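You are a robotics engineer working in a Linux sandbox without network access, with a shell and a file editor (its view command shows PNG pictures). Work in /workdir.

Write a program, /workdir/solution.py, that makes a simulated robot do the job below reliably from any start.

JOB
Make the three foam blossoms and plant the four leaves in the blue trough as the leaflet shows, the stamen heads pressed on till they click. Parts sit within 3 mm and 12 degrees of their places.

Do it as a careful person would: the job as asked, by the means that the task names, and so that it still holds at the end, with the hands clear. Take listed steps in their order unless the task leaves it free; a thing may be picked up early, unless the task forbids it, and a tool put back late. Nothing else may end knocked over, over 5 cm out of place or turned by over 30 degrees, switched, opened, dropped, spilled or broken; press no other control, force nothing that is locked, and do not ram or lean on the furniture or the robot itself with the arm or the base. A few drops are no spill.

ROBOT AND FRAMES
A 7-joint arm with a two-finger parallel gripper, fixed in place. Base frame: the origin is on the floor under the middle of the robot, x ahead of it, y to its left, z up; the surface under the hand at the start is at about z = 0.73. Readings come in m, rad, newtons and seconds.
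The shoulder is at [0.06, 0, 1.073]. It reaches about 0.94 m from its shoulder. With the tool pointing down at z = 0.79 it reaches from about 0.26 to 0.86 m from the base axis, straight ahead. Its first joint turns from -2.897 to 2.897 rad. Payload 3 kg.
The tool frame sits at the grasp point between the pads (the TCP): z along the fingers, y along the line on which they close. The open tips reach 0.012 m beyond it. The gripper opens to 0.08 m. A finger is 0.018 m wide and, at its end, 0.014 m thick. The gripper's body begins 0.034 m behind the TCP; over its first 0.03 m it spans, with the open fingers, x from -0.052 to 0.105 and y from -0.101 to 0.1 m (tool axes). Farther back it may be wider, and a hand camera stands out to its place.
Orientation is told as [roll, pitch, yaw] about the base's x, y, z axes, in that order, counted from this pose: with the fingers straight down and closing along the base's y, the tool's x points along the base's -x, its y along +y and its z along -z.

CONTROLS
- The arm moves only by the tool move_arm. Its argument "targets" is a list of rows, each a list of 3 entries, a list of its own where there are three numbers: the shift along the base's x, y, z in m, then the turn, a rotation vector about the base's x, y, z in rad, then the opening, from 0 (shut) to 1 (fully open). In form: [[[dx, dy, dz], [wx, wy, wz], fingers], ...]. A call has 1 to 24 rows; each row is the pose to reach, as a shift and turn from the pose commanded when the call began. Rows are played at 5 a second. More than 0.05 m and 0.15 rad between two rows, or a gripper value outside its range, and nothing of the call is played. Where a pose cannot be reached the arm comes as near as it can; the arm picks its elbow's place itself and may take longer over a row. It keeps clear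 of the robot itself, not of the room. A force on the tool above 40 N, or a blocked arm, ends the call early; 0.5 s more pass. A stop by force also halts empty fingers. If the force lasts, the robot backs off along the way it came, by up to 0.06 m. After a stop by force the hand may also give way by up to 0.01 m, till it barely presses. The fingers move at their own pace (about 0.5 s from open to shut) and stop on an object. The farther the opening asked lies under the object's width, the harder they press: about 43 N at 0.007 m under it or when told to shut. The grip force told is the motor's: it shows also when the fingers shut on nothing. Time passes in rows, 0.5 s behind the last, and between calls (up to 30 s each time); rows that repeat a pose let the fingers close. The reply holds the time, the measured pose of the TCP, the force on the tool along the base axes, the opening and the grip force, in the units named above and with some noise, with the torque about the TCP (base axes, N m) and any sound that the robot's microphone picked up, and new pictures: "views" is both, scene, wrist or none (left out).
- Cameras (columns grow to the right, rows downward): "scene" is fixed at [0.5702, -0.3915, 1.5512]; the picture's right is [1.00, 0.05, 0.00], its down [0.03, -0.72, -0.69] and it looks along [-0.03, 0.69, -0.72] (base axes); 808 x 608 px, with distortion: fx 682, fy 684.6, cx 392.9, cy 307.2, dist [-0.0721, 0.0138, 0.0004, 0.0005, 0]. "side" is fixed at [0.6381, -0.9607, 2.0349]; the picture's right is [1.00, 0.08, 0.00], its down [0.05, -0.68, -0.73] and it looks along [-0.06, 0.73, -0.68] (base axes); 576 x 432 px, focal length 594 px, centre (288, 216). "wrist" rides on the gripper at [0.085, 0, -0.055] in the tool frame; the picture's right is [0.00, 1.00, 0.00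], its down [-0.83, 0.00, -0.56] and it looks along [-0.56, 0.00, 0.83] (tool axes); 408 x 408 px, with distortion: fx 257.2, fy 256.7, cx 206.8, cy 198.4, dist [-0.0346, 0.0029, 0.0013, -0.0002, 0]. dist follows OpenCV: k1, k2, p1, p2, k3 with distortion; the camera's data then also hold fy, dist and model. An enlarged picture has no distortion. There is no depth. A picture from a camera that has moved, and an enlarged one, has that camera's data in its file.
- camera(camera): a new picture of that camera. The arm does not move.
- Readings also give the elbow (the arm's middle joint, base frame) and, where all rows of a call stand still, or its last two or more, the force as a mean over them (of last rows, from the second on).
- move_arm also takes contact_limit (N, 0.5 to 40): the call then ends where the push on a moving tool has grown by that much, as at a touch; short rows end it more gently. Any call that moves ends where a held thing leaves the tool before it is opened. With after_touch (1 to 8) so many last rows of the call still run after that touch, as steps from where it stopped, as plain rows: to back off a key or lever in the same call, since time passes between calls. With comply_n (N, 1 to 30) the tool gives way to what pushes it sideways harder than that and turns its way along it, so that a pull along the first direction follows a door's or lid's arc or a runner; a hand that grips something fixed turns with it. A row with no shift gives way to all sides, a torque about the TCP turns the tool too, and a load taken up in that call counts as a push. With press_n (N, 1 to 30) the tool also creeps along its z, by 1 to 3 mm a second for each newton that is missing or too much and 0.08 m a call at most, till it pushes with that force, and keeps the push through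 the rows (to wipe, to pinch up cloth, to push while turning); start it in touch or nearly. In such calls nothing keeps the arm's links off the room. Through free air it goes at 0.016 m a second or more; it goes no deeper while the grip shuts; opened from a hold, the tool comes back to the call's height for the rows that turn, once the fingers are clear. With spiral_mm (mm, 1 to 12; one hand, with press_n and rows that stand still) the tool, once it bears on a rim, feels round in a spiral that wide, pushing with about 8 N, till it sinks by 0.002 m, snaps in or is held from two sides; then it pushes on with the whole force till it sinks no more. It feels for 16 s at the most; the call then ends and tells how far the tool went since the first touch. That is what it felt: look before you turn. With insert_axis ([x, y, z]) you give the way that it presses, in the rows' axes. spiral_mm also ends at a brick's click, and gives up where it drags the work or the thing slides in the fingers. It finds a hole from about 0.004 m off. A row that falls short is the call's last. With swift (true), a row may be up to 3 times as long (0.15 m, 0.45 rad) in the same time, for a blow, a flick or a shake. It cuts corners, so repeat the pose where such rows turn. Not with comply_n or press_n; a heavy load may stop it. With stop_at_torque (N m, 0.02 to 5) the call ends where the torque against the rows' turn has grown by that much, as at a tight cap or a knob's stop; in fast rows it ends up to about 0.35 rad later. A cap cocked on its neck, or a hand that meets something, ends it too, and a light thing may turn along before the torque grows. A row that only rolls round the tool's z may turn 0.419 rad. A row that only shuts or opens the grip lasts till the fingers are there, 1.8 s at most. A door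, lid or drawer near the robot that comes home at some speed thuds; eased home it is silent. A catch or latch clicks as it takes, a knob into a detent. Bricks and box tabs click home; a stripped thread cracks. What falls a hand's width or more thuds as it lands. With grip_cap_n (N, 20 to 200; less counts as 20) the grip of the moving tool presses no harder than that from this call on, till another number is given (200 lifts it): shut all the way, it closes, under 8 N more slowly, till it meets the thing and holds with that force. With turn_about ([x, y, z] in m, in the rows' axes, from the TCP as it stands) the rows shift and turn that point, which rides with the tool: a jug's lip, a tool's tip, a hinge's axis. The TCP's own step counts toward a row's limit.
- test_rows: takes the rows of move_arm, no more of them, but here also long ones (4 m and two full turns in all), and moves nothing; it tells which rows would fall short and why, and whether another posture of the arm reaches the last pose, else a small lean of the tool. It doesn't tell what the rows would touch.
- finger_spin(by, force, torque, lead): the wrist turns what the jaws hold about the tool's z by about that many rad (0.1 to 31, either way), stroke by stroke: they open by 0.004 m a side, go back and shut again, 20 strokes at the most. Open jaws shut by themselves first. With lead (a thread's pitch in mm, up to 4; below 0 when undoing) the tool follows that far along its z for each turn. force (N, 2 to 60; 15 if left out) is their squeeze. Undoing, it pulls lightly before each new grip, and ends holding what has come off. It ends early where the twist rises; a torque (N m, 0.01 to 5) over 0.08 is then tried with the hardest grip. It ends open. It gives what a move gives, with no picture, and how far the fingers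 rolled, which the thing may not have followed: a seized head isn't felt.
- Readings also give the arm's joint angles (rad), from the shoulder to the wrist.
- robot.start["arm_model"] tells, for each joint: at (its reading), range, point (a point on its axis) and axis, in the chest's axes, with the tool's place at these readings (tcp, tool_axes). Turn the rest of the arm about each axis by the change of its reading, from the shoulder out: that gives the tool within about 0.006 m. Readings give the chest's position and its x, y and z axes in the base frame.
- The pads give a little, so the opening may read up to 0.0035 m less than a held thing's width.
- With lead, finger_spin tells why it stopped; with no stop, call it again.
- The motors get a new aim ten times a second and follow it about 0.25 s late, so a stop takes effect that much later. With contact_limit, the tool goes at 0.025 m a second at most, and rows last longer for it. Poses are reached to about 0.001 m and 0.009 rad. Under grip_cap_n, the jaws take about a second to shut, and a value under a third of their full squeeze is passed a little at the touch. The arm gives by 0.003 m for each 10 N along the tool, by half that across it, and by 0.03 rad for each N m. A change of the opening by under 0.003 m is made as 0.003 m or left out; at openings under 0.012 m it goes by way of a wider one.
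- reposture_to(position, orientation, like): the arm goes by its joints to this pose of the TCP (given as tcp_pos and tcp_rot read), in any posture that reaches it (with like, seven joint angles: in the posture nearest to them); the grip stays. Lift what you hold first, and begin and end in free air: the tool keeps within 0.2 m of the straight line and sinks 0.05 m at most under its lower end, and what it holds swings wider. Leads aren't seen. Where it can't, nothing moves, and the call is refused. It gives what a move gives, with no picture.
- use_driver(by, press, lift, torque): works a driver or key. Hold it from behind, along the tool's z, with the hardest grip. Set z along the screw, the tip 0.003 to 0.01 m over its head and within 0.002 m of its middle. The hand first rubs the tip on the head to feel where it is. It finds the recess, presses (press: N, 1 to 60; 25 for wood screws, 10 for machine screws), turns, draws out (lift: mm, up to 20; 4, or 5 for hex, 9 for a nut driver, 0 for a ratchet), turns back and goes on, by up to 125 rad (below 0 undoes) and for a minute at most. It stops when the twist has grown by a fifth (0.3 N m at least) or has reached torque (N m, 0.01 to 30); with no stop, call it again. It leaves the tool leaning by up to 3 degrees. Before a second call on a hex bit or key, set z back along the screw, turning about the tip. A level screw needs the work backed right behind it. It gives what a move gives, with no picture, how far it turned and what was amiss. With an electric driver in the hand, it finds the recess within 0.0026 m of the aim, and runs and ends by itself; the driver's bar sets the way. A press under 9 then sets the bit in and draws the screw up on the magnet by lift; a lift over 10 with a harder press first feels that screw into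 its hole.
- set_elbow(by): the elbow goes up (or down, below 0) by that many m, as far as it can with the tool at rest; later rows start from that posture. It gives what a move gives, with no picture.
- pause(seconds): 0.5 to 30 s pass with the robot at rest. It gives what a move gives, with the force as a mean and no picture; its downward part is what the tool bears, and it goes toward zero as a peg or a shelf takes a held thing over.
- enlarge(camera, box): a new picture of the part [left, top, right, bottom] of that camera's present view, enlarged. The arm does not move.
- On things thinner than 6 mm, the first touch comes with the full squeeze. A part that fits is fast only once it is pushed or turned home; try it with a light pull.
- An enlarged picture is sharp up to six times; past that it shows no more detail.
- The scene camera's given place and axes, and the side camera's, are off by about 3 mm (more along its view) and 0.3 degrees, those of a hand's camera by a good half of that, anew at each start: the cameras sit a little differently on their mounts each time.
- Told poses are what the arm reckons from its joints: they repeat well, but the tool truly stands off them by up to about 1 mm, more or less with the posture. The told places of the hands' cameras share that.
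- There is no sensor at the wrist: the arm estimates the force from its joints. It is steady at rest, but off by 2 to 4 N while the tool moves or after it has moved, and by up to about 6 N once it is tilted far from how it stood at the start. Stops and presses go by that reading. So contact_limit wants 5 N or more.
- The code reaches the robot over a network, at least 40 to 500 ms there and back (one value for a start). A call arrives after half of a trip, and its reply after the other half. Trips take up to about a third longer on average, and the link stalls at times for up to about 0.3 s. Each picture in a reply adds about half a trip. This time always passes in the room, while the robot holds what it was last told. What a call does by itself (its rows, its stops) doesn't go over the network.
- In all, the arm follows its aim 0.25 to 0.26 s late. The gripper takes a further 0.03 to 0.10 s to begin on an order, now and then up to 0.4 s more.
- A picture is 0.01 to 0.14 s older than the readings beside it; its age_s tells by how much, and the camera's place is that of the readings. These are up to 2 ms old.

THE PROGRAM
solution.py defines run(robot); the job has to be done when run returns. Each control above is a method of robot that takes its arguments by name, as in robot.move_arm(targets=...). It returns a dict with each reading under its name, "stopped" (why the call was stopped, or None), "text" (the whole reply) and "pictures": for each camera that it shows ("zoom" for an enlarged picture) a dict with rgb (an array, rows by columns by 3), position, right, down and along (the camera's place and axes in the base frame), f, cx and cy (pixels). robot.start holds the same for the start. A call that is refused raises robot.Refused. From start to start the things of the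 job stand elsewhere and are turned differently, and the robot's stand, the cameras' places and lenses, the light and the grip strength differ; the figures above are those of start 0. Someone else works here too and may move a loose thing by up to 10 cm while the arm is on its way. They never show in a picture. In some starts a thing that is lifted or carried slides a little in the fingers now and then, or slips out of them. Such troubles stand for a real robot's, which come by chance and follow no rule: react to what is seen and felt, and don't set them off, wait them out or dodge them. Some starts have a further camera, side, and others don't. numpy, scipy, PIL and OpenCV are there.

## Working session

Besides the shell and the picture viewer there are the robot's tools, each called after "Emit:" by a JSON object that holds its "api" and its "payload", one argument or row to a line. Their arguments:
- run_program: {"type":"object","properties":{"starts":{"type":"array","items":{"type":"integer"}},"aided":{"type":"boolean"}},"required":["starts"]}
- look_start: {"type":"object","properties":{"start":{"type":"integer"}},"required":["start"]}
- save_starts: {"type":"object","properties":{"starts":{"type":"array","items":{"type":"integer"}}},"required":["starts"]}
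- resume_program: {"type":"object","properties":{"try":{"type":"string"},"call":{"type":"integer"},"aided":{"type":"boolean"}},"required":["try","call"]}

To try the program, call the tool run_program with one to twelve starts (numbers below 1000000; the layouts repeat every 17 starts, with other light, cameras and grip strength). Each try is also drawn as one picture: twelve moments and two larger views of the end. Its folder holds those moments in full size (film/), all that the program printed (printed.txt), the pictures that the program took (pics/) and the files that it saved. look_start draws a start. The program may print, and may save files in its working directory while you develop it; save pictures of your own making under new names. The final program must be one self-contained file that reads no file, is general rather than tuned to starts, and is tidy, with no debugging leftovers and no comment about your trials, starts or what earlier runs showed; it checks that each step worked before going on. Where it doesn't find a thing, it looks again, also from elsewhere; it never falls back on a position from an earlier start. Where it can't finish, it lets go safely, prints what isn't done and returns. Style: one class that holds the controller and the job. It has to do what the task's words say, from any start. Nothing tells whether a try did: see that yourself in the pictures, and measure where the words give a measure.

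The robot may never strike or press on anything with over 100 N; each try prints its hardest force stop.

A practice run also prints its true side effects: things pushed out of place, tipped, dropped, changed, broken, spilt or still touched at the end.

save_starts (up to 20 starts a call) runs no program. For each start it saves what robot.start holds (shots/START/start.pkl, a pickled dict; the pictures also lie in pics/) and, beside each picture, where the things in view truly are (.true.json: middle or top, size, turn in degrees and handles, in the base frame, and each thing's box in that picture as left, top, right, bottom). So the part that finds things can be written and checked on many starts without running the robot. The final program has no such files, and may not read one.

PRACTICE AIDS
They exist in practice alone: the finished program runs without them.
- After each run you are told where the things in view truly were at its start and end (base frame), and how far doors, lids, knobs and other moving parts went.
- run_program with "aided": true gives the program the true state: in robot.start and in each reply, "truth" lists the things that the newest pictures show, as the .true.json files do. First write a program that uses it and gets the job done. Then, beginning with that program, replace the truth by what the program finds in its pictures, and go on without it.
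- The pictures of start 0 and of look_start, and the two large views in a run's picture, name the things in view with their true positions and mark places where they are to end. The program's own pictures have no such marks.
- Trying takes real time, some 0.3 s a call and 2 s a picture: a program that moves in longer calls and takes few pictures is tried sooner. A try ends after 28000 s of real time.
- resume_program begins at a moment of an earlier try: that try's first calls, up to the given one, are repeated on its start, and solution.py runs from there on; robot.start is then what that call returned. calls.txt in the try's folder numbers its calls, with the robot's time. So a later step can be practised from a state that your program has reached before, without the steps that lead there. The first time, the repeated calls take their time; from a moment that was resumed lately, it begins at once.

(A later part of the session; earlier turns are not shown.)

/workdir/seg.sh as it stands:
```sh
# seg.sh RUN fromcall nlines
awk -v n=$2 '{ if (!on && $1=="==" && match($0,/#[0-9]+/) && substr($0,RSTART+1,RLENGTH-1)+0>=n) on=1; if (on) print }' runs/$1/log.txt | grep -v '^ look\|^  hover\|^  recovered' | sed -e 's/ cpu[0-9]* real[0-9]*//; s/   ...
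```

```bash
cd /workdir; sh ev.sh $(ls runs | grep '^043')
```

```text
043_start54 V + + le2#186:Rr,Ss,Ss,(bad 1.1 a6.4/154)Hh= le1#367:Ss,(bad 1.2 a5.0/91)Hh=.... Noe#486:Rr + ca2#565:H^h= +... la1#687:H[is not where it ],Hh= la2#719:H[is not where it ],Hh= +... + + +... + + +... + + he3#1180:Hh=2.3/2/0!P.... END 19 #1271 t
043_start55 V le4#96:Ss,Hh= le3#175:S*[40N][the arm was stop]V,R[is not in the fi],Rr,Rr,Ssms,Hh= le2#487:Ss,Hh= le1#567:Ss,(bad 0.8 a4.3/93)Hh=.... + + +... + + +... + + +... sm1#1060:H^h= sm2#1091:Rh= sm3#1124:Hhmh=... he1#1192:H^h=!P he2#1255:Hh=2.4/1/0!P he3#1313:Rr,Hh=!P.... END 19 #1439 t
043_start56 V le4#96:Rr,Ss,(bad 0.8 a6.6/48)<48.3>= le3#212:Ssms,Hs,Hh= le2#345:Ss,Hs,Hh= le1#458:Ss,(bad 0.4 a4.7/117)Hh=.... Noe#571:Rr ca1#601:H^hmh[can't be made ou],Hh= + +... + + +... + + +... sm1#1033:Hhmhmh= + sm3#1121:Hh=2.5/1/0... he1#1165:Rr,Hh=!P he2#1254:H[is not in the fi]V,Hh=!P +.... END 19 #1474 t
043_start57 V le4#95:R[can't be made ou],Rr,Ss,Hs,(bad 0.8 a5.4/119)Hh= le3#307:Rr,Ss,Hh= le2#426:Ss,Hh= le1#510:Ssms,Hh=0.5/5/5<4.8>=.... + ca2#682:H^h= +... la1#767:H[is not in the fi],Hhmhmh= la2#844:H[is not in the fi],Hh= +... me1#946:Hh=1.6/1/4 + me3#1010:Hhmhmh=.0.9/1/4.. + sm2#1125:Hhmh= sm3#1178:H[is not in the fi],Hh=... + + he3#1372:Rr,Hh=2.1/1/0!P.... END 19 #1491 t
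043_start58 V le4#100:R^r,Ss,Hh= le3#224:Rs,Hh= le2#311:Ss,Hh= le1#405:Ss,(bad 0.7 a4.8/82)Hh=0.7/5/4<-4.1>=.... Noe#536:Rr + ca2#605:H^h= +... + la2#723:Hh=1.9/0/8 +..1.5/0/8. + + me3#881:Hhmh=... sm1#950:H^h= sm2#981:Hhmh=1.8/1/5 +..1.0/0/5. + he2#1134:Rr,Hh=2.5/2/0!P he3#1240:Hh=3.0/1/0!P....2.1/6/1 END 19 #1327 t
043_start59 V le4#97:Rr,Ss,=1.0/5/5<4.7>= le3#210:Ssmsmsmsmsms,Ss,Hh= le2#390:Ssmsmsmsmsms,Hh= le1#528:Ss,(bad 0.5 a5.2/118)Hh=.... + ca2#674:H^h= +... la1#783:H[is not in the fi],Hh= + +... + + me3#985:Hhmhmh=... sm1#1068:H^[is not in the fi],Hh= + +... + he2#1267:Hhmhmh=!P he3#1353:Hh=2.6/2/0!P.... END 19 #1436 t
043_start60 V le4#97:Rr,Ss,Ss,Hs,Hh= le3#298:Rr,S^sms,Hs,Hh= le2#471:S^s,Ss,Hh= le1#590:Rr,Ss,(bad 0.4 a5.3/101)Hh=.... Noe#744:R^r ca1#774:R^h= + +... + la2#928:Hhmh= +... + me2#1058:Hhmh= +... sm1#1171:H^h= + sm3#1237:Hh=2.1/1/0..0.8/0/4. + + +.... END 19 #1481 t
043_start62 V le4#97:Ss,Hh= le3#173:Rr,Ssms,Hhmh= le2#328:R^r,Rr,Ssms,Hh= le1#487:Ssms,(bad 0.9 a5.3/81)Hh=.... ca1#620:H^h= ca2#656:H^h= ca3#686:HhT=0.5/1/7...0.5/0/7 + + +... + me2#942:H[is not in the fi],Hh= +... + sm2#1081:H^h= sm3#1118:H[is not in the fi],H[is not in the fi],H^h=... + he2#1287:Rr,Hh=3.2/3/0!P he3#1377:Hh=2.5/1/0!P.... END 19 #1458 t
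043_start64 V le4#98:Ssmsms,Hh=0.7/5/5<4.6>= le3#224:Rr,STs,Hhmhmh= le2#394:Ss,Ss,(bad 1.0 a5.6/152)Hh= le1#528:Ss,Ss,(bad 0.9 a4.8/167)Hh=.... ca1#687:H^h= + +... + + la3#883:H[is not in the fi],Hhmhmh(bad 8.6 a1.4/1),Rr.,Hh=... + + +... + + +... + he2#1399:Rr,Hh=2.2/1/0!P +.... END 19 #1578 t
043_start66 V + le3#147:Ss,Hh= le2#230:Ssmsmsmsmsmsmsm[keeps missing it],Ss,Hh= le1#421:Ss,(bad 0.7 a5.3/40)<-40.6>=.... + + ca3#610:H^h=... + + +... + + +... sm1#958:H^hmh= sm2#1003:R^h= sm3#1048:H^[is not in the fi],H^[is not in the fi],Hh=... + he2#1217:Rr,Hh=2.1/2/0!P he3#1316:Rr,Hh=2.6/1/0!P.... END 19 #1431 t
```

```bash
cd /workdir; cp -r src src_043; for r in runs/043_*; do echo -n "$(grep -c 'heard: snap' $r/log.txt) "; done; echo; sh seg.sh 043_start55 175 16; sed -n '192,212p' runs/043_start55/calls.txt | tr '\n' ';'; ls runs/043_start55/film | head -20
```

```text
3 3 3 3 3 3 3 3 3 3 
== leaf 3 #175 ln10 w20.7 g0.1 F[-0.4 -1.5 -0.9]
 plan 0.4s xyz[222.1 146.9 -39.3] yaw-3.7 tilt72.8 -> stand xyz[-124.1 -30.2 10.2] yaw99.9 tilt5.0 c9.9 G [3.4 9.4 4. ] th60 ln13 w12
 grip #198 ln13 w6.3 g26.8 F[1.8 -0.8 1.3]
 held moved3.8 [1.2 -0. 7.6] xyz[222. 147.4 8.7] yaw-6.2 tilt79.0 fit0.87 n60 sq0.45 d025 #202 ln13 w6.1 g26.7 F[1.9 0.4 -0.4]
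 SOUND 205 ['heard: thud']
 stop 205 the held thing left the tool
 stop 206 the force on the tool passed its limit at 40 N (the readings are from after the stop); the
 !! travel the arm was stopped on its way | #206 ln67 w0.8 g0.0 F[2.3 -0.2 -1.5] 
survey {'calyx': 2, 'leaf': 1, 'large': 3, 'medium': 3, 'head': 2, 'small': 3} clues 4
== leaf 3 #252 ln35 w30.7 g0.1 F[0.5 -1.5 -0.1]
 plan 3.4s xyz[-118. -20.5 20.8] yaw49.2 tilt171.9 -> rest xyz[286.5 -124.4 -27.3] yaw120.0 tilt90.0 c20.4 G [-0. -6.8 -0.9] th120 ln60 w12
 grip #276 ln60 w6.1 g25.0 F[1.3 -2.7 5.3]
 held moved1.8 [0.1 -0. 7.2] xyz[-117.3 -19.9 65.7] yaw46.5 tilt171.2 fit0.80 n60 sq0.42 d040 #280 ln60 w6.0 g24.3 F[-1.1 -1.3 -0.8]
 held moved2.2 [1.7 -0. 6.6] xyz[257.7 -133.3 -18.3] yaw0.1 tilt87.8 fit0.86 n5 sq0.40 d041 #287 ln33 w6.0 g24.9 F[-1.7 -1.1 1.6]
 stop 288 the held thing left the tool
 !! study_held the leaf is not in the fingers | #291 ln31 w0.0 g0.1 F[2.1 -0.6 1.2] fit0.86 n5 sq0.40 d042
192 298.4 s enlarge;193 300.4 s move_arm;194 301.6 s move_arm;195 302.8 s move_arm;196 304.0 s move_arm;197 306.0 s move_arm;198 308.1 s move_arm;199 310.0 s move_arm;200 311.4 s move_arm;201 313.2 s move_arm;202 313.5 s enlarge;203 317.6 s reposture_to;204 319.9 s reposture_to;205 322.0 s reposture_to;206 323.8 s reposture_to;207 325.4 s move_arm;208 327.5 s move_arm;209 329.1 s reposture_to;210 330.9 s reposture_to;211 332.6 s reposture_to;212 333.7 s reposture_to;00_0s.png
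01_43s.png
02_118s.png
03_194s.png
04_306s.png
05_473s.png
06_732s.png
07_903s.png
08_1114s.png
09_1370s.png
10_1871s.png
11_2128s.png
```

View /workdir/runs/043_start58/film.png

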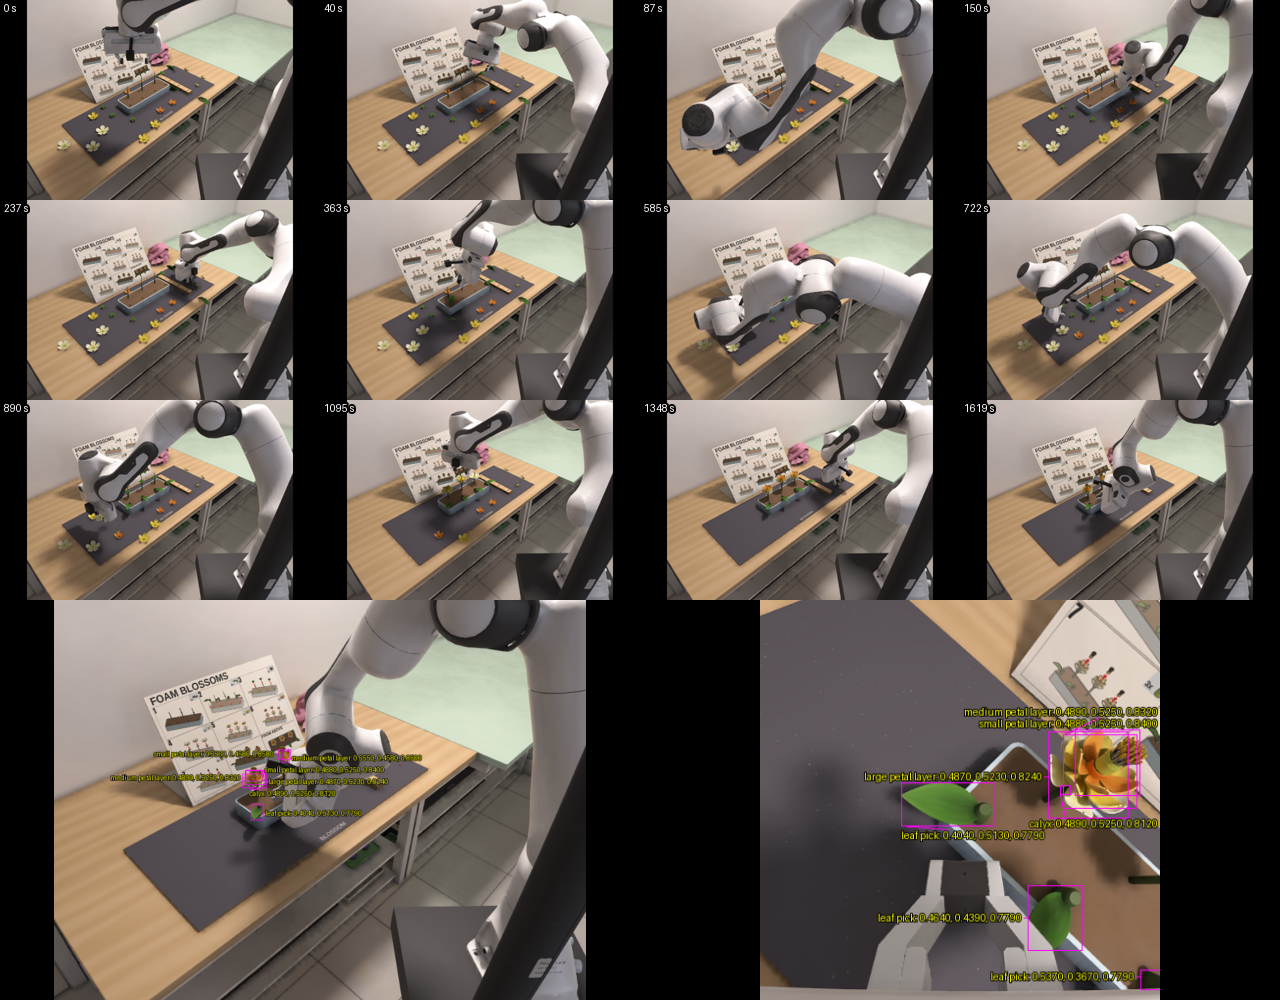

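```bash
cd /workdir; ls; wc -l src/*; cat b.sh; cat src/p_ctrl.py
```

```text
__pycache__
b.sh
base.py
cal38.pkl
chk1.py
chk10.py
chk11.py
chk12.py
chk13.py
chk14.py
chk15.py
chk16.py
chk17.py
chk18.py
chk19.py
chk2.py
chk20.py
chk21.py
chk22.py
chk23.py
chk24.py
chk25.py
chk26.py
chk27.py
chk28.py
chk29.py
chk3.py
chk30.py
chk31.py
chk32.py
chk33.py
chk34.py
chk35.py
chk36.py
chk37.py
chk38.py
chk4.py
chk5.py
chk6.py
chk7.py
chk8.py
chk9.py
dbg.py
dev.py
ed1.py
ed10.py
ed2.py
ed3.py
ed4.py
ed5.py
ed6.py
ed7.py
ed8.py
ed9.py
ev.sh
fit2.py
fit3.py
fit4.py
fit5.py
fit6.py
fit_trough.py
hand1.py
hd1.py
hd2.py
hd3.py
hd4.py
hd5.py
hd6.py
last.sh
layouts.pkl
lg.sh
mem.py
mk.py
mont.py
off.py
off2.py
off3.py
off4.py
off5.py
pics
q1.py
q2.py
runs
seg.sh
shapes.pkl
shapes2.pkl
shots
solution.py
src
src_032
src_033
src_037
src_038
src_039
src_043
st.py
start0
sub.py
t1.py
t2.py
t3.py
tl.py
trough0.pkl
trough1.pkl
troughs.pkl
tw.py
v
vw1.py
which
xbase.py
   142 src/a_geom.py
    68 src/b_kit.py
   114 src/c_view.py
    63 src/d_fit.py
    90 src/e_find.py
    69 src/f_arm.py
   139 src/g_room.py
    62 src/h_parts.py
   248 src/i_search.py
   326 src/j_grasp.py
   311 src/p_ctrl.py
    95 src/q_job.py
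   403 src/r_hand.py
     4 src/z_run.py
  2134 total
cat src/[a-y]_*.py dbg.py ${1:-t1.py} > solution.py


# ---------------------------------------------------------------- the controller and the job

SURVEY = ((-440, 60), (-440, -160), (-250, -160), (-250, 60), (0, 90), (-70, -160), (110, -160), (240, 70), (290, -160),
          (430, -160), (430, 70))


class Trouble(Exception):
    """A step that could not be done as planned."""


class Missing(Exception):
    """A part that is nowhere to be seen."""


class Florist:
    """Poses are kept in the frame in which the trough was found, which stands at self.world in the robot's base frame."""

    def __init__(self, robot):
        self.robot = robot
        self.trough, self.clicks = np.eye(4), 0
        self.mount, self.bias, self.zeros = np.eye(4), np.zeros(6), np.zeros(7)
        self.set_world(np.eye(4), robot.start)
        self.lens = robot.start["pictures"]["wrist"]
        self.camera = inverse(self.tool) @ make_view(self.lens).told
        self.opening = FULL_OPENING
        self.loose, self.planted, self.held, self.awkward = [], {}, None, []
        self.leaflet = LEAFLET + np.array([(-60, 40), (0, 0), (0, 0)]) * MM
        self.random = np.random.default_rng(0)

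    # ------------------------------------------------------------ moving

    def set_world(self, world, reply):
        self.world, self.arm = world, make_arm(self.robot.start, world)
        self.note(reply)

    def true_pose(self, told, posture):
        """Where the tool is, given its told pose in the base frame, as the joints' zeros are a little off."""
        reckoned, true = forward(self.arm, np.array([posture, posture + self.zeros]))[0]
        return true @ inverse(reckoned) @ inverse(self.world) @ told

    def note(self, reply):
        self.reply, self.posture = reply, np.array(reply["joint angles"])
        self.told = pose(reply["tcp_pos"], Rotation.from_euler("xyz", reply["tcp_rot"]).as_matrix()) @ POINTING_DOWN
        self.tool = self.true_pose(self.told, self.posture)
        self.clicks += bool(re.search("heard:.*(snap|click)", reply.get("text", "")))

    def move(self, goal, pace=0.04, rest=0, leeway=0.01, **limits):
        """Goes straight to the goal, at so many metres a row. False if it was stopped by a touch."""
        for _ in range(8):
            shift = self.world[:3, :3] @ (goal[:3, 3] - self.tool[:3, 3])
            roll = self.world[:3, :3] @ rotation_between(self.tool, goal)
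            count = int(max(np.linalg.norm(shift) / pace, np.linalg.norm(roll) / 0.14)) + 1
            shares = np.minimum(np.arange(1, count + rest + 1) / count, 1)[:24]
            rows = [[list(shift * share), list(roll * share), self.opening / FULL_OPENING] for share in shares]
            self.note(self.robot.move_arm(targets=rows, **limits))
            stopped = self.reply["stopped"]
            if stopped and "held thing" not in stopped:
                return False
            if not stopped and shares[-1] == 1:
                break
        if distance(self.tool, goal) > leeway:
            raise Trouble("a pose is out of reach")
        return True

    def align(self, goal):
        """Comes as near to the goal as the arm can."""
        for _ in range(4):
            if not self.move(goal, 0.005, 1) or distance(self.tool, goal) < 0.45 * MM:
                break

    def step(self, rise, rows=3, **limits):
        """Shifts the arm's aim up or down, wherever the tool itself has got to."""
        self.note(self.robot.move_arm(targets=[[[0, 0, rise], [0, 0, 0], self.opening / FULL_OPENING]] * rows, **limits))

    def set_fingers(self, opening, force=20):
        self.opening = float(np.clip(opening, 0, FULL_OPENING))
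        for _ in range(4):
            self.step(0, 5, grip_cap_n=force)
            if not self.reply["stopped"]:
                break

    def fixed_points(self):
        return np.concatenate([apply(self.trough, TROUGH_POINTS), leaflet_ends(self.leaflet)]
                              + [part_points(part) for part in self.planted.values()])

    def loose_points(self, but=None):
        return np.concatenate([np.zeros((0, 3))] + [part_points(part) for part in self.loose if part is not but])

    def things(self):
        """Points of the stems and of all parts that are not in the hand."""
        return np.concatenate([self.fixed_points(), self.loose_points()])

    def path_gap(self, path):
        """The least room along a path of postures, relative to what is wanted there."""
        steps = np.concatenate([np.linspace(a, b, int(np.abs(b - a).max() / 0.025) + 2)
                                for a, b in zip(path, path[1:])])
        tools, things = forward(self.arm, steps)[0], self.things()
        gap = np.minimum(hand_gap(tools, self.opening, things), arm_gap(self.arm, steps, things))
        if self.held:
            load = carried(tools, part_points(self.held, self.held.in_hand)[::3])
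            gap = np.minimum(gap, np.minimum(room_gap(load), cKDTree(things).query(load)[0] - 3 * MM).min(1))
        gone = np.r_[0, np.cumsum(np.abs(np.diff(steps, axis=0)).max(1))]
        wanted = np.minimum(0.03, np.minimum(gap[0] + 0.1 * gone, gap[-1] + 0.1 * (gone[-1] - gone)))
        return float((gap - wanted).min())

    def raised(self, posture, height):
        tool = forward(self.arm, posture[None])[0][0]
        inward = unit((self.arm.points[0] - tool[:3, 3]) * [1, 1, 0])
        return solve(self.arm, shifted(tool, (UP + 0.15 * inward) * height), posture[None], 15)[0][0]

    def arch(self, first, last):
        """Postures in short steps after the first, up to the last, with which the tool does not sag."""
        steps = np.linspace(first, last, int(np.abs(last - first).max() / 0.9) + 2)
        tools = forward(self.arm, steps)[0]
        tools[:, 2, 3] = np.maximum(tools[:, 2, 3], np.linspace(*tools[[0, -1], 2, 3], len(steps)))
        return [*solve(self.arm, tools, steps, 10, 0)[0][1:-1], last]

    def route(self, posture):
        routes = []
        for first, second in ((0, 0), (0.04, 0.04), (0.09, 0.03), (0.03, 0.09), (0.1, 0.1), (0.17, 0.17), (0.27, 0.27)):
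            via = [self.raised(self.posture, first), self.raised(posture, second)] if first else []
            path = [self.posture]
            for corner in via + [posture]:
                path += self.arch(path[-1], corner)
            routes.append((self.path_gap(path), path))
            if routes[-1][0] > -3 * MM:
                return path
        gap, path = max(routes, key=lambda route: route[0])
        if gap < -20 * MM:
            raise Trouble("no free way")
        return path

    def travel(self, posture):
        """Goes to the posture through free air, by the joints where the robot will, else in short straight moves."""
        for step in self.route(posture)[1:]:
            goal = self.world @ forward(self.arm, step[None])[0][0] @ POINTING_DOWN
            try:
                self.note(self.robot.reposture_to(position=list(goal[:3, 3]), like=list(step),
                                                  orientation=list(Rotation.from_matrix(goal[:3, :3]).as_euler("xyz"))))
                free = not self.reply["stopped"] or "held thing" in self.reply["stopped"]
            except self.robot.Refused:
                free = all(self.move(tool, leeway=0.06) for tool in forward(self.arm, np.linspace(self.posture, step, 5)[1:])[0])
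            if not free:
                raise Trouble("the arm was stopped on its way")

    def best_postures(self, tools, things):
        """For each pose the easiest posture that reaches it and keeps clear, and its cost."""
        postures, reached = postures_for(self.arm, tools, self.posture)
        clear = arm_gap(self.arm, postures.reshape(-1, 7), things).reshape(reached.shape) > 0
        cost = 0.12 * np.linalg.norm(postures - self.posture, axis=2) + strain(self.arm, postures)
        cost = np.where(reached & clear, cost, np.inf)
        return postures[np.arange(len(tools)), cost.argmin(1)], cost.min(1)

    # ------------------------------------------------------------ looking

    def snap(self, point, radius):
        """An enlarged picture of the hand camera, of so many metres round the point."""
        lens, size = self.lens, len(self.lens["rgb"])
        local = apply(inverse(self.tool @ self.camera), point)
        depth = max(local[2], 0.03)
        half = int(np.clip(radius / depth * lens["f"], size / 12, size / 2))
        u, v = np.clip(local[:2] / depth * lens["f"] + [lens["cx"], lens["cy"]], half, size - half).astype(int).tolist()
        reply = self.robot.enlarge(camera="wrist", box=[u - half, v - half, u + half, v + half])
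        view = make_view(reply["pictures"]["zoom"])
        view.posture, view.opening = self.posture, self.reply["grip_width"]
        return self.placed(view)

    def placed(self, view):
        """The view with the true places of the hand and its camera, and with what may stand in its way."""
        view.tool = self.true_pose(nudged(view.told, -self.bias) @ inverse(self.camera), view.posture)
        view.eye = view.tool @ self.camera @ self.mount
        view.screens = [(view.tool, np.concatenate([finger_boxes(view.opening), PALM[:1]])),
                        (self.trough, TROUGH[None]), (np.eye(4), RACK[None]), (SHEAR, self.leaflet[None])]
        return view

    def others(self, part=None):
        """The parts whose poses are known, but for this one."""
        return [other for other in (*self.planted.values(), *self.loose) if other.sure and other is not part]

    def trough_view(self, view, trough):
        """The view with the parts left out that might be mistaken for the edges of the trough, if it stands so."""
        shown = [make_part(part.kind, trough @ inverse(self.trough) @ part.pose, True) for part in self.planted.values()]
        shown += [make_part(self.held.kind, view.tool @ self.held.in_hand, True)] if self.held else []
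        view = behind(view, shown + self.loose)
        view.screens = [view.screens[0], (trough, TROUGH[None] + [6 * MM, -6 * MM]), *view.screens[2:]]
        return view

    def slack(self, point):
        """How far the trough stands off its reckoned place, which differs a little with the arm's posture;
        None if it isn't there."""
        view = self.trough_view(self.snap(point, 0.11), self.trough)
        fit = refine(MODELS["trough"], self.trough, [view], (2, 1.2, 0.7, 0.5), shift=0.6, tilt=0.01, twist=0.01)
        return fit.pose[:3, 3] - self.trough[:3, 3] if fit.fit > 0.7 and distance(fit.pose, self.trough) < 1.5 * MM else None

    def follow_trough(self):
        """Measures the trough anew, as it stands loose, and takes along what is in it."""
        views, fits = [], []
        for reach in (0.3, 0.22):
            views.append(self.look(self.trough[:3, 3], 0.17, reach, views, (60, 90)))
        for guess in (self.trough, inverse(self.world) @ spotted_trough(views[0], self.world).pose):
            T = levelled(trough_near(bare(views[0]), guess).pose, 0)
            fits.append(refine(MODELS["trough"], T, [self.trough_view(view, T) for view in views], shift=1, tilt=0.01, twist=0.5))
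        best = max(fits, key=lambda fit: fit.fit)
        if best.fit < 0.6:
            raise Trouble("the trough was lost from sight")
        shift = levelled(best.pose, 0) @ inverse(self.trough)
        for part in self.planted.values():
            part.pose = shift @ part.pose
        self.trough = shift @ self.trough

    def look(self, point, radius, reach=0.16, earlier=(), slopes=(55, 90), pointing=None):
        """Takes the camera to a free place within reach of the point, unlike the earlier views, for a picture."""
        tools = np.array([spin(yaw) @ POINTING_DOWN @ turn([0, pitch, 0]) @ turn([roll, 0, 0]) for yaw in range(0, 360, 30)
                          for pitch in (-0.3, 0, 0.3, 0.6, 0.9) for roll in (-0.4, 0, 0.4)])
        eyes = tools @ self.camera
        tools[:, :3, 3] = point - reach * eyes[:, :3, 2] - eyes[:, :3, 3]
        sights, things = eyes[:, :3, 2], self.things()
        slope = np.degrees(np.arcsin(-sights[:, 2]))
        cost = np.abs(slope - np.clip(slope, *slopes)) / 20 + self.random.random(len(tools)) / 20
        for view in earlier:
            cost += np.maximum(0, 40 - np.degrees(np.arccos(sights @ unit(point - view.eye[:3, 3]) * 0.999))) / 15
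        if pointing is not None:
            cost += 8 * np.linalg.norm(tools[:, :3, 2] - pointing, axis=1) ** 2
        for side in ((0.02, 0, 0), (-0.02, 0, 0), (0, 0.02, 0), (0, -0.02, 0)):
            cost += screened(point - reach * sights, point + side, ROOM[2:4]) / 2
        cost += 0.1 * np.arccos(np.clip((np.einsum("nij,ij->n", tools[:, :3, :3], self.tool[:3, :3]) - 1) / 2, -1, 1))
        usable = np.flatnonzero(within_reach(self.arm, tools) & (hand_gap(tools, self.opening, things) > 0.015))
        usable = usable[np.argsort(cost[usable])[:30]]
        if len(usable):
            postures, effort = self.best_postures(tools[usable], things)
            if np.isfinite(effort.min()):
                self.travel(postures[np.argmin(cost[usable] + effort)])
                self.step(0, 1)
                return self.snap(point, radius)
        if reach > 0.45:
            raise Trouble("no place to look from")
        return self.look(point, radius, reach + 0.05, earlier, slopes, pointing)

    def find_trough(self):
        """Finds the trough with the room's cameras, then measures it and the hand camera's seat from near by."""
        for name in ("scene", "side", "wrist"):
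            if name not in self.robot.start["pictures"]:
                continue
            view = make_view(self.robot.camera(camera=name)["pictures"][name])
            best = spotted_trough(view, np.eye(4))
            if best.fit > 0.5 and self.measure_trough(levelled(best.pose, SOIL_HEIGHT)):
                view.eye = inverse(best.pose) @ view.told
                return self.find_leaflet(view)
        raise Trouble("the trough was not found")

    def measure_trough(self, world):
        """Looks at the trough with the hand leaning every way, which also tells the errors of the camera and the arm."""
        self.mount, self.zeros = np.eye(4), np.zeros(7)
        self.set_world(world, self.reply)
        views = [self.look(UP * 0.02, 0.15, 0.3, pointing=-UP)]
        tools = [self.told]
        self.set_world(world @ levelled(trough_near(views[0], np.eye(4)).pose, 0), self.reply)
        for lean, degrees in ((50, 50), (50, 90), (50, 130), (50, 170), (50, 220), (0, 180), (50, 270), (50, 320),
                              (50, 10), (0, 0)):
            pointing = unit(bearing(degrees) * np.tan(np.radians(lean)) - UP)
            views.append(self.look(np.array([-0.09 * bearing(degrees)[0], 0, 0.02]), 0.09, 0.18, pointing=pointing))
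            tools.append(self.told)
        self.camera, self.bias = camera_seat(tools, [view.told for view in views], self.camera)
        for _ in range(2):
            shift, seat, zeros = calibrate([bare(self.placed(view)) for view in views], self.arm)
            self.mount, self.zeros = self.mount @ seat, self.zeros + zeros
            self.set_world(self.world @ shift, self.reply)
        return edge_fit(MODELS["trough"], np.eye(4), [bare(self.placed(view)) for view in views]) > 0.7

    def find_leaflet(self, overview):
        """Narrows down the room that is left free for the leaflet."""
        views = [overview, self.look(np.array([0.19, 0.15, -0.03]), 0.1, 0.24, slopes=(60, 90))]
        views[-1].screens.pop()
        best = max((refine(MODELS["leaflet"], pose((x, 0, 0)), views, (8, 5, 3, 2), shift=4, tilt=0.3, twist=0.5)
                    for x in np.arange(-0.06, 0.04, 0.01)), key=lambda fit: fit.fit)
        if best.fit > 0.6:
            self.leaflet = LEAFLET + np.array([best.pose[0, 3] + np.array([-6, 6]) * MM, (0, 0), (0, 0)])

    def sort_out(self, views, point, radius):
        """Replaces what was known of the loose parts about the point by what the views show."""
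        self.loose = [part for part in self.loose if np.linalg.norm((middle_of(part) - point)[:2]) > radius]
        self.loose = merged(self.loose, parts_in(views, [make_part("stems", self.trough, True)] + self.others(), self.random))

    def scan(self, point, radius=0.11):
        self.sort_out([self.look(point, 0.15, 0.27, slopes=(80, 90))], point, radius)

    def survey(self, scatter=0.0):
        """Looks over the whole work place for loose parts."""
        self.loose = []
        for x, y in SURVEY + self.random.normal(size=(len(SURVEY), 2)) * scatter:
            self.scan(np.array([x, y, -35]) * MM, 0)

    def search(self):
        """Looks everywhere again, from other places, and also round the stems."""
        self.survey(25)
        for collar in STEMS:
            self.inspect(apply(self.trough, np.array(collar) * MM))

    def inspect(self, point):
        """Finds anew, from two sides, what lies about the point."""
        views = []
        for _ in range(2):
            views.append(self.look(point, 0.06, 0.16, views))
        self.sort_out(views, point, 0.042)
        for slot in make_slots():
            if slot.kind == "head" and slot.name not in self.planted and slot.below.name in self.planted:
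                centre = self.planted[slot.below.name].pose[:3, 3]
                if np.linalg.norm(centre - point) < 0.05:
                    self.loose = merged(self.loose, heads_in_blossom(views, centre))
```

```bash
cd /workdir; cat src/r_hand.py
```

```text
    # ------------------------------------------------------------ handling

    def go(self, goal, posture):
        """Goes through free air to the pose, in a posture like the given one."""
        self.travel(solve(self.arm, goal, posture[None], 12)[0][0])
        if not self.move(goal, rest=1):
            raise Trouble("the hand met something")

    def come_over(self, point):
        """Brings the tool to the point, pointing down."""
        tools = np.array([pose(point) @ spin(yaw) @ POINTING_DOWN for yaw in range(0, 360, 30)])
        postures, cost = self.best_postures(tools, self.things())
        cost += 9 * (hand_gap(tools, self.opening, self.things()) < 0)
        self.go(tools[cost.argmin()], postures[cost.argmin()])

    def take(self, part, placing):
        """Has a last look at the part from just over it, grips it and lifts it."""
        grasp, name = placing.grasp, NAMES[part.kind]
        self.set_fingers(grasp.spread)
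        self.go(part.pose @ grasp.tools @ pose(UP * -APPROACH), placing.first)
        view, flat = behind(self.snap(middle_of(part), 0.045), self.others(part)), self.lies_flat(part)
        fit = refine(MODELS[part.kind], part.pose, [view], (2.5, 1.5, 1, 0.7, 0.5), shift=(0.6, 0.6, 0.15), tilt=0.4, twist=1,
                     axes=np.eye(3) if flat else None)
        if fit.fit < 0.55:
            raise Trouble(f"the {name} is not where it was")
        part.pose, goal = fit.pose, fit.pose @ grasp.tools
        lowest = room_gap(apply(goal, np.concatenate([box_corners(box) for box in finger_boxes(self.opening)]))).min()
        goal = shifted(goal, UP * np.clip(0.5 * MM - lowest, 0, 2 * MM))
        self.align(goal @ pose(UP * -0.02))
        if not self.move(goal, 0.005, 1, contact_limit=10) and distance(self.tool, goal) > 3 * MM:
            self.move(goal @ pose(UP * -APPROACH), 0.008)
            raise Trouble(f"the fingers met something beside the {name}")
        self.grip(part, grasp)
        self.loose = [other for other in self.loose if other is not part]
        self.held, part.grasp = part, grasp
        part.in_hand = part.seat = grasp.askew @ inverse(self.tool) @ part.pose
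        self.lift()
        self.study_held(measured=False)

    def grip(self, part, grasp):
        """Closes the fingers; anew if they went too deep into a calyx, whose pointed sepals would lodge in the pads."""
        self.set_fingers(grasp.grip)
        for _ in range(3):
            if part.kind == "calyx" and self.reply["grip_width"] < grasp.grip - 0.8 * MM:
                self.set_fingers(grasp.spread)
                self.set_fingers(grasp.grip)

    def lift(self):
        """Lifts the held part, and draws it aside on the way where a planted leaf hangs over it or over the hand."""
        start, things, load, ways = self.tool, self.things(), part_points(self.held, self.held.in_hand), []
        sizes, nearest = (12, 24, 36) if self.held.pose[2, 3] < -0.012 else (), cKDTree(things)
        for aside in [0 * UP] + [size * bearing(degrees) for size in sizes for degrees in range(0, 360, 45)]:
            corners = np.outer((12, 22, 45), UP) + np.outer((0, 1, 1), aside)
            tools = np.array([shifted(start, shift) for shift in chain_points(corners, 5)])
            gap = np.minimum(hand_gap(tools, self.opening, things), nearest.query(carried(tools, load))[0].min(1))
            if not aside.any() or solve(self.arm, tools[-1], self.posture[None], 10)[1][0]:
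                ways.append((np.sum(np.maximum(0, 7 - gap / MM) ** 2) + np.linalg.norm(aside) / 4, corners))
        for shift in min(ways, key=lambda way: way[0])[1]:
            self.move(shifted(start, shift * MM), 0.006, 1)

    def gripping(self):
        return self.reply["finger_force"] > 0.45 and self.reply["grip_width"] > 0.4 * MM

    def study_held(self, measured=True):
        """Measures how the part sits in the fingers; gives how far it has shifted there."""
        part, before, width = self.held, self.held.in_hand, self.reply["grip_width"]
        part.pose = self.tool @ before
        if not self.gripping():
            raise Trouble(f"the {NAMES[part.kind]} is not in the fingers")
        view = behind(self.snap(middle_of(part), 0.022 if part.kind == "head" else 0.04), self.others())
        by_shank = part.kind == "leaf" and 4 * MM < width < SHANK
        squash = 0.93 - width / (SHANK if by_shank else part.grasp.width) if by_shank or part.kind in LAYERS else 0
        fit = held_fit(part.kind, part.seat, without_holes(view, self.trough), max(0, squash), measured)
        if fit.fit < 0.5:
            raise Trouble(f"the {NAMES[part.kind]} can't be made out in the fingers")
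        part.in_hand, part.seat = inverse(view.tool) @ fit.pose, fit.seat
        if by_shank and abs(part.in_hand[1, 2]) < 0.12:
            part.in_hand = pose(part.in_hand[:3, 3] * [1, 0, 1], frame(part.in_hand[:3, 2] * [1, 0, 1], part.in_hand[:3, 0]))
        part.pose = view.tool @ part.in_hand
        return distance(before, part.in_hand) + 0.012 * np.linalg.norm(rotation_between(before, part.in_hand))

    def hover(self, slot, aside):
        """Brings the held part over the best target that its seat in the fingers allows."""
        part, measured = self.held, False
        for tries_left in range(5, -1, -1):
            grasp = Record(tools=inverse(part.in_hand)[None], cost=np.zeros(1), spread=part.grasp.spread[None])
            placing = self.best_placing(part, grasp, self.targets(slot, part))
            if not placing:
                raise Trouble(f"no way to set the {NAMES[part.kind]} down")
            target = placing.target
            self.go(shifted(target.pose, target.way * (target.rise + HOVER)) @ inverse(part.in_hand), placing.last)
            if self.study_held() > 2 * MM and tries_left:
                continue
            slack = np.zeros(3) if target.role == "rest" else self.slack(target.pose[:3, 3])
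            if slack is not None or measured or not tries_left:
                break
            self.follow_trough()
            measured = True
        aside = frame(target.way, (self.tool @ self.camera)[:3, 2])[:, :2] @ aside
        target.pose = shifted(target.pose, (0 if slack is None else slack) - aside)
        self.align(shifted(target.pose, target.way * (target.rise + HOVER)) @ inverse(part.in_hand))
        return target

    def lower(self, target):
        """Lowers the held part to the target. False, and back up, if it missed the pin or the hole:
        foam then gives way in the fingers, while a head stops the hand."""
        part, start, width = self.held, self.tool, self.reply["grip_width"]
        goal = target.pose @ inverse(part.in_hand)
        if target.rise > 0:
            entered = shifted(goal, target.way * max(0.0, target.rise - 4.5 * MM))
            self.move(entered, 0.004, 1, contact_limit=7)
            wedged = part.kind in LAYERS and self.reply["grip_width"] > width + 0.9 * MM
            if distance(self.tool, entered) > 2.5 * MM or wedged or part.kind != "head" and self.study_held() > 3 * MM:
                self.move(start, 0.005, 1)
                self.study_held()
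                return False
        self.move(goal, 0.005, 1, contact_limit=7)
        return True

    def press(self, slot):
        """Presses on the stamen head with the tips of the shut fingers, step by step, till it clicks."""
        self.set_fingers(0)
        top = (self.trough @ slot.pose)[:3, 3] + UP * (HEAD_HEIGHT + PAD_TIP)
        self.come_over(top + UP * 0.015)
        self.move(shifted(self.tool, top + UP * 0.005 - self.tool[:3, 3]), 0.005, 2)
        clicks, idle, steps = self.clicks, self.reply["wrist_force"][2], 0
        while (self.clicks == clicks and steps < 13 and self.reply["wrist_force"][2] - idle < 30
               and self.tool[2, 3] > top[2] - 0.006 and not self.reply["stopped"]):
            self.step(-2 * MM)
            steps += 1
        self.step(steps * 2 * MM + 0.015)

    def tamp(self, slot):
        """Pushes down a layer that has stuck on its pin, with a finger on either side of the pin."""
        self.set_fingers(0.007)
        hub = (self.trough @ slot.pose)[:3, 3] + UP * (HUBS[slot.kind][1] * MM + PAD_TIP)
        self.come_over(np.r_[hub[:2], slot.mouth + PAD_TIP + 0.015])
        start = self.tool
        self.move(pose(hub + UP * 0.3 * MM, start[:3, :3]), 0.005, 1, contact_limit=9)
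        self.move(start, 0.008)

    def turn_leaf(self, part, degrees):
        """Swings a leaf round in its hole, with its blade between the open fingers. False if there is no room for that."""
        hole, play, fixed, loose = part.pose[:3, 3], np.sign(degrees) * FORK_PLAY, self.fixed_points(), self.loose_points(part)
        sweep = [swung(part.pose @ FORKS.tools, hole, share * (degrees + play)) for share in np.linspace(0, 1, 5)]
        postures, cost = self.reach_costs(sweep[0])
        for tools in sweep:
            cost += (lean_cost(self.arm, tools) + crowding_cost(tools, FORKS.spread, fixed, loose)) / 2
            cost[~solve(self.arm, tools, postures, 10)[1]] = np.inf
        if np.isinf(cost.min()):
            return False
        sweep = [tools[cost.argmin()] for tools in sweep]
        self.set_fingers(FORKS.spread[0])
        self.go(backed_off(sweep[0]), postures[cost.argmin()])
        for tool in sweep + [swung(sweep[-1], hole, -play)]:
            if not self.move(tool, 0.005, 1, contact_limit=8):
                break
        part.pose = swung(part.pose, hole, degrees)
        self.move(backed_off(self.tool), 0.008, 1)
        return True

    def let_go(self):
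        part = self.held
        self.set_fingers(part.grasp.spread)
        self.held, part.pose = None, self.tool @ part.in_hand
        self.loose.append(part)
        if part.kind == "calyx" and part.pose[2, 3] > 0.02:
            self.wipe_off(part)
        self.move(backed_off(self.tool), 0.008, 1)

    def wipe_off(self, part):
        """Where a calyx on its stem has followed a finger, a sepal is lodged in the pad: slides the finger down past it."""
        view, across = self.snap(middle_of(part), 0.04), self.tool[:3, 1]
        fit = max((refine(MODELS["calyx"], shifted(part.pose, across * aside * MM), [view], shift=1.5, tilt=4, twist=8)
                   for aside in (0, -5.5, 5.5)), key=lambda fit: fit.fit)
        aside = (fit.pose[:3, 3] - part.pose[:3, 3]) @ across
        if fit.fit > 0.7 and abs(aside) > 3.5 * MM:
            self.move(shifted(self.tool, UP * -0.011), 0.001, 2, leeway=0.02)
            self.move(shifted(self.tool, across * aside), 0.002, 1)

    def put(self, slot):
        """Sets the held part down in the slot or on its way there, and gives the target."""
        for aside in TRIES:
            target = self.hover(slot, aside * (1.7 if slot.kind == "leaf" else 1))
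            if self.lower(target):
                self.let_go()
                return target
        raise Trouble(f"the {NAMES[self.held.kind]} keeps missing its place")

    def recover(self):
        """Gets the hand free and empty after a step that failed, and finds out where the part is."""
        part = self.held
        self.step(0.03, 4)
        if part and self.gripping():
            spot = self.free_spots(self.tool[:3, 3])[0]
            self.come_over(spot + UP * 0.075)
            lowest = min(part_points(part, self.tool @ part.in_hand)[:, 2].min(), self.tool[2, 3] - PAD_TIP)
            self.move(shifted(self.tool, UP * (spot[2] + 0.004 - lowest)), 0.005, 1, contact_limit=6)
            self.let_go()
            self.scan(spot)
        elif part:
            self.held = None
            self.set_fingers(part.grasp.spread + 0.01)
            known = sum(other.kind == part.kind and other.sure for other in self.loose)
            self.scan(middle_of(part) * [1, 1, 0] + UP * MAT[2, 1])
            if sum(other.kind == part.kind and other.sure for other in self.loose) <= known:
                self.survey()

    # ------------------------------------------------------------ the job

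    def lies_flat(self, part):
        point = part.pose[:3, 3]
        return (part.kind in LAYERS and part.sure and angle(part.pose[:3, 2], UP) < 6
                and abs(point[2] - support_height(point)) < 4 * MM and np.ptp(support_height(part_points(part))) == 0)

    def pick_out(self, slot):
        """A loose part for the slot, whose pose is known well enough to take it; first those in the way."""
        def effort(part):
            middle = middle_of(part)
            in_the_way = 20 * over_trough(part) + 2 * (box_gap(middle, LANE) < 0)
            return (0.5 * self.setbacks(part) + 0.2 * np.linalg.norm(middle - slot.pose[:3, 3])
                    + 3 * (not part.sure) - in_the_way)

        searches = 0
        for _ in range(12):
            choice = [part for part in self.loose if part.kind == slot.kind and part.sure
                      or not part.sure and COLOURS[part.kind] == COLOURS[slot.kind] and self.setbacks(part) < 3 + searches]
            if not choice:
                if searches == 2:
                    break
                searches += 1
                self.search()
                continue
            part = min(choice, key=effort)
            point = middle_of(part)
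            if self.lies_flat(part) and not self.setbacks(part):
                part.pose = levelled(part.pose, support_height(point))
                return part
            self.inspect(point)
            near = [part for part in self.loose if np.linalg.norm(middle_of(part) - point) < 0.042]
            found = [part for part in near if part.kind == slot.kind and part.sure]
            if found:
                return min(found, key=effort)
            self.awkward.append(point)
            if part.sure:
                self.scan(point)
        raise Missing(f"no {NAMES[slot.kind]} was found")

    def sits_well(self, part, slot, from_here=True):
        """Measures a part that was let go, if need be from two sides; whether it is in its place."""
        views, head = [], part.kind == "head"
        for here in (from_here and not head, False):
            middle = apply(self.trough @ slot.pose, MODELS[part.kind].middle)
            views.append(self.snap(middle, 0.04) if here else self.look(middle, 0.04, 0.14, views, (35, 50) if head else (60, 90)))
            slack = self.slack(middle)
            if slack is None and not here:
                self.follow_trough()
            place = shifted(self.trough @ slot.pose, np.zeros(3) if slack is None else slack)
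            guesses = [place, part.pose] + [place @ spin(yaw) for yaw in (-14, 14, -28, 28) if not head]
            view = behind(views[-1], self.others(part))
            fit = max((refine(MODELS[part.kind], T, [view], FINE_REACHES if head else REACHES, shift=(1, 1, 0.3), tilt=3, twist=8)
                       for T in guesses), key=lambda fit: fit.fit)
            part.sure = fit.fit > 0.5 or part.sure and len(views) > 1
            if fit.fit > 0.5:
                part.pose = fit.pose
                if is_at(part.kind, fit.pose, place, AT_FIRST if from_here or self.only_leaves() else AT_LAST):
                    return True
        return False

    def threaded(self, part, slot):
        """Whether the part is in the slot's hole or on its pin."""
        place = self.trough @ slot.pose
        off = np.abs(part.pose[:3, 3] - place[:3, 3]) / MM
        return (part.sure and np.hypot(*off[:2]) < 2.5 and off[2] < (2.5 if part.kind == "leaf" else 30)
                and angle(part.pose[:3, 2], UP) < 12)

    def ease(self, part, slot):
        """Turns a leaf that points amiss, or tamps a layer that sits too high; whether there was any such thing to do."""
        place = self.trough @ slot.pose
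        twist = wrapped(heading(place[:3, 0]) - heading(part.pose[:3, 0]), SYMMETRY[part.kind])
        if part.kind == "leaf":
            return 4 < abs(twist) < 70 and self.turn_leaf(part, twist)
        if part.kind in LAYERS and part.pose[2, 3] > place[2, 3] + 3 * AT_FIRST * MM and abs(twist) < 12 * AT_FIRST:
            self.tamp(slot)
            return True
        return False

    def secure(self, part, slot, from_here=False):
        """Plants a part that is in its place, or can be eased into it; whether it did."""
        for tries_left in (2, 1, 0):
            well = self.sits_well(part, slot, from_here and tries_left == 2)
            if not (tries_left and self.threaded(part, slot) and self.ease(part, slot)):
                break
        if well:
            self.plant(part, slot)
        return well

    def only_leaves(self):
        return all(part.kind == "leaf" for part in self.planted.values())

    def plant(self, part, slot):
        self.loose = [other for other in self.loose if other is not part]
        self.planted[slot.name], self.awkward, part.sure = part, [], True

    def carry(self, slot):
        """Takes a part as far towards the slot as one grasp allows. One that lies amiss on the slot's blossom is only
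        laid aside, so that the layer under it can be looked at."""
        part, clicks = self.pick_out(slot), self.clicks
        if slot.name and self.threaded(part, slot) and self.secure(part, slot):
            return
        on_blossom = slot.below and distance(part.pose, self.trough @ slot.pose) < 0.045 and part.pose[2, 3] > 0.025
        goal = anywhere(part) if on_blossom else slot
        try:
            placing = self.plan(part, goal)
        finally:
            self.awkward.append(middle_of(part))
        self.take(part, placing)
        if self.put(goal).role != "home":
            return self.review(slot.below) if on_blossom else None
        if part.kind == "head" and self.clicks > clicks:
            self.plant(part, slot)
        else:
            self.secure(part, slot, True)

    def review(self, slot):
        """Looks whether a part is still in its place; if it isn't, it counts as loose again."""
        self.loose.append(self.planted.pop(slot.name))
        self.secure(self.loose[-1], slot)

    def attempt(self, step, slot):
        """Tries a step. Where it fails, the hand is got free for the next."""
        for action in (lambda: step(slot), self.recover, self.recover):
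            with suppress(Trouble, self.robot.Refused):
                return action()
        return self.recover()

    def fill(self, slot):
        """Brings a part to the slot, by way of other places where that takes a new grasp, and presses a head on."""
        clicks, presses = self.clicks, 0
        for tries in range(1, 28):
            if slot.below and slot.below.name not in self.planted:
                self.fill(slot.below)
            elif slot.name not in self.planted:
                self.attempt(self.carry if tries % 5 else self.clear_trough, slot)
            elif slot.kind != "head" or self.clicks > clicks:
                return
            elif presses == 5:
                return print(f"No click was heard from the {slot.name}.")
            else:
                presses += 1
                self.attempt(self.press, slot)
                if self.clicks == clicks:
                    self.attempt(self.review, slot)
        raise Trouble(f"the {slot.name} could not be put in place")

    def set_aside(self, part):
        self.attempt(self.carry, anywhere(part))

    def clear_trough(self, slot):
        """Looks for parts that have fallen into the trough, and takes out those that the slot has no use for."""
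        for x in (-0.08, 0.08):
            self.scan(apply(self.trough, (x, 0, 0)), 0.09)
        for part in [part for part in self.loose if part.sure and part.kind != slot.kind and over_trough(part)]:
            self.set_aside(part)

    def clear_lane(self):
        """Fetches the parts from behind the trough while the stems are bare, as the blossoms would bar the way."""
        for _ in range(8):
            behind = [part for part in self.loose if part.sure and part.kind != "calyx" and box_gap(middle_of(part), LANE) < 0]
            if behind:
                self.set_aside(behind[0])

    def complete(self, kind):
        """Does one step of the leaflet, and makes good what has come out of place by its end."""
        slots = [slot for slot in make_slots() if slot.kind == kind]
        for _ in range(4):
            for slot in slots:
                if slot.name not in self.planted:
                    self.fill(slot)
            for slot in slots if kind != "head" else []:
                self.attempt(self.review, slot)
            if all(slot.name in self.planted for slot in slots):
                return
        raise Trouble(f"a {NAMES[kind]} does not stay in place")

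    def build(self):
        try:
            self.find_trough()
            self.survey()
            self.complete("leaf")
            self.clear_lane()
            for kind in (*LAYERS, "head", "leaf"):
                self.complete(kind)
        except (Trouble, Missing, self.robot.Refused) as trouble:
            print(f"Stopped: {trouble}.")
        if self.held:
            with suppress(Trouble):
                self.move(shifted(self.tool, UP * (BENCH[2, 1] - self.tool[2, 3])), 0.005, contact_limit=6)
            self.set_fingers(self.held.grasp.spread)
        self.step(0.04)
        undone = [slot.name for slot in make_slots() if slot.name not in self.planted]
        print("Not done: " + ", ".join(undone) if undone else "All parts are in place.")
```

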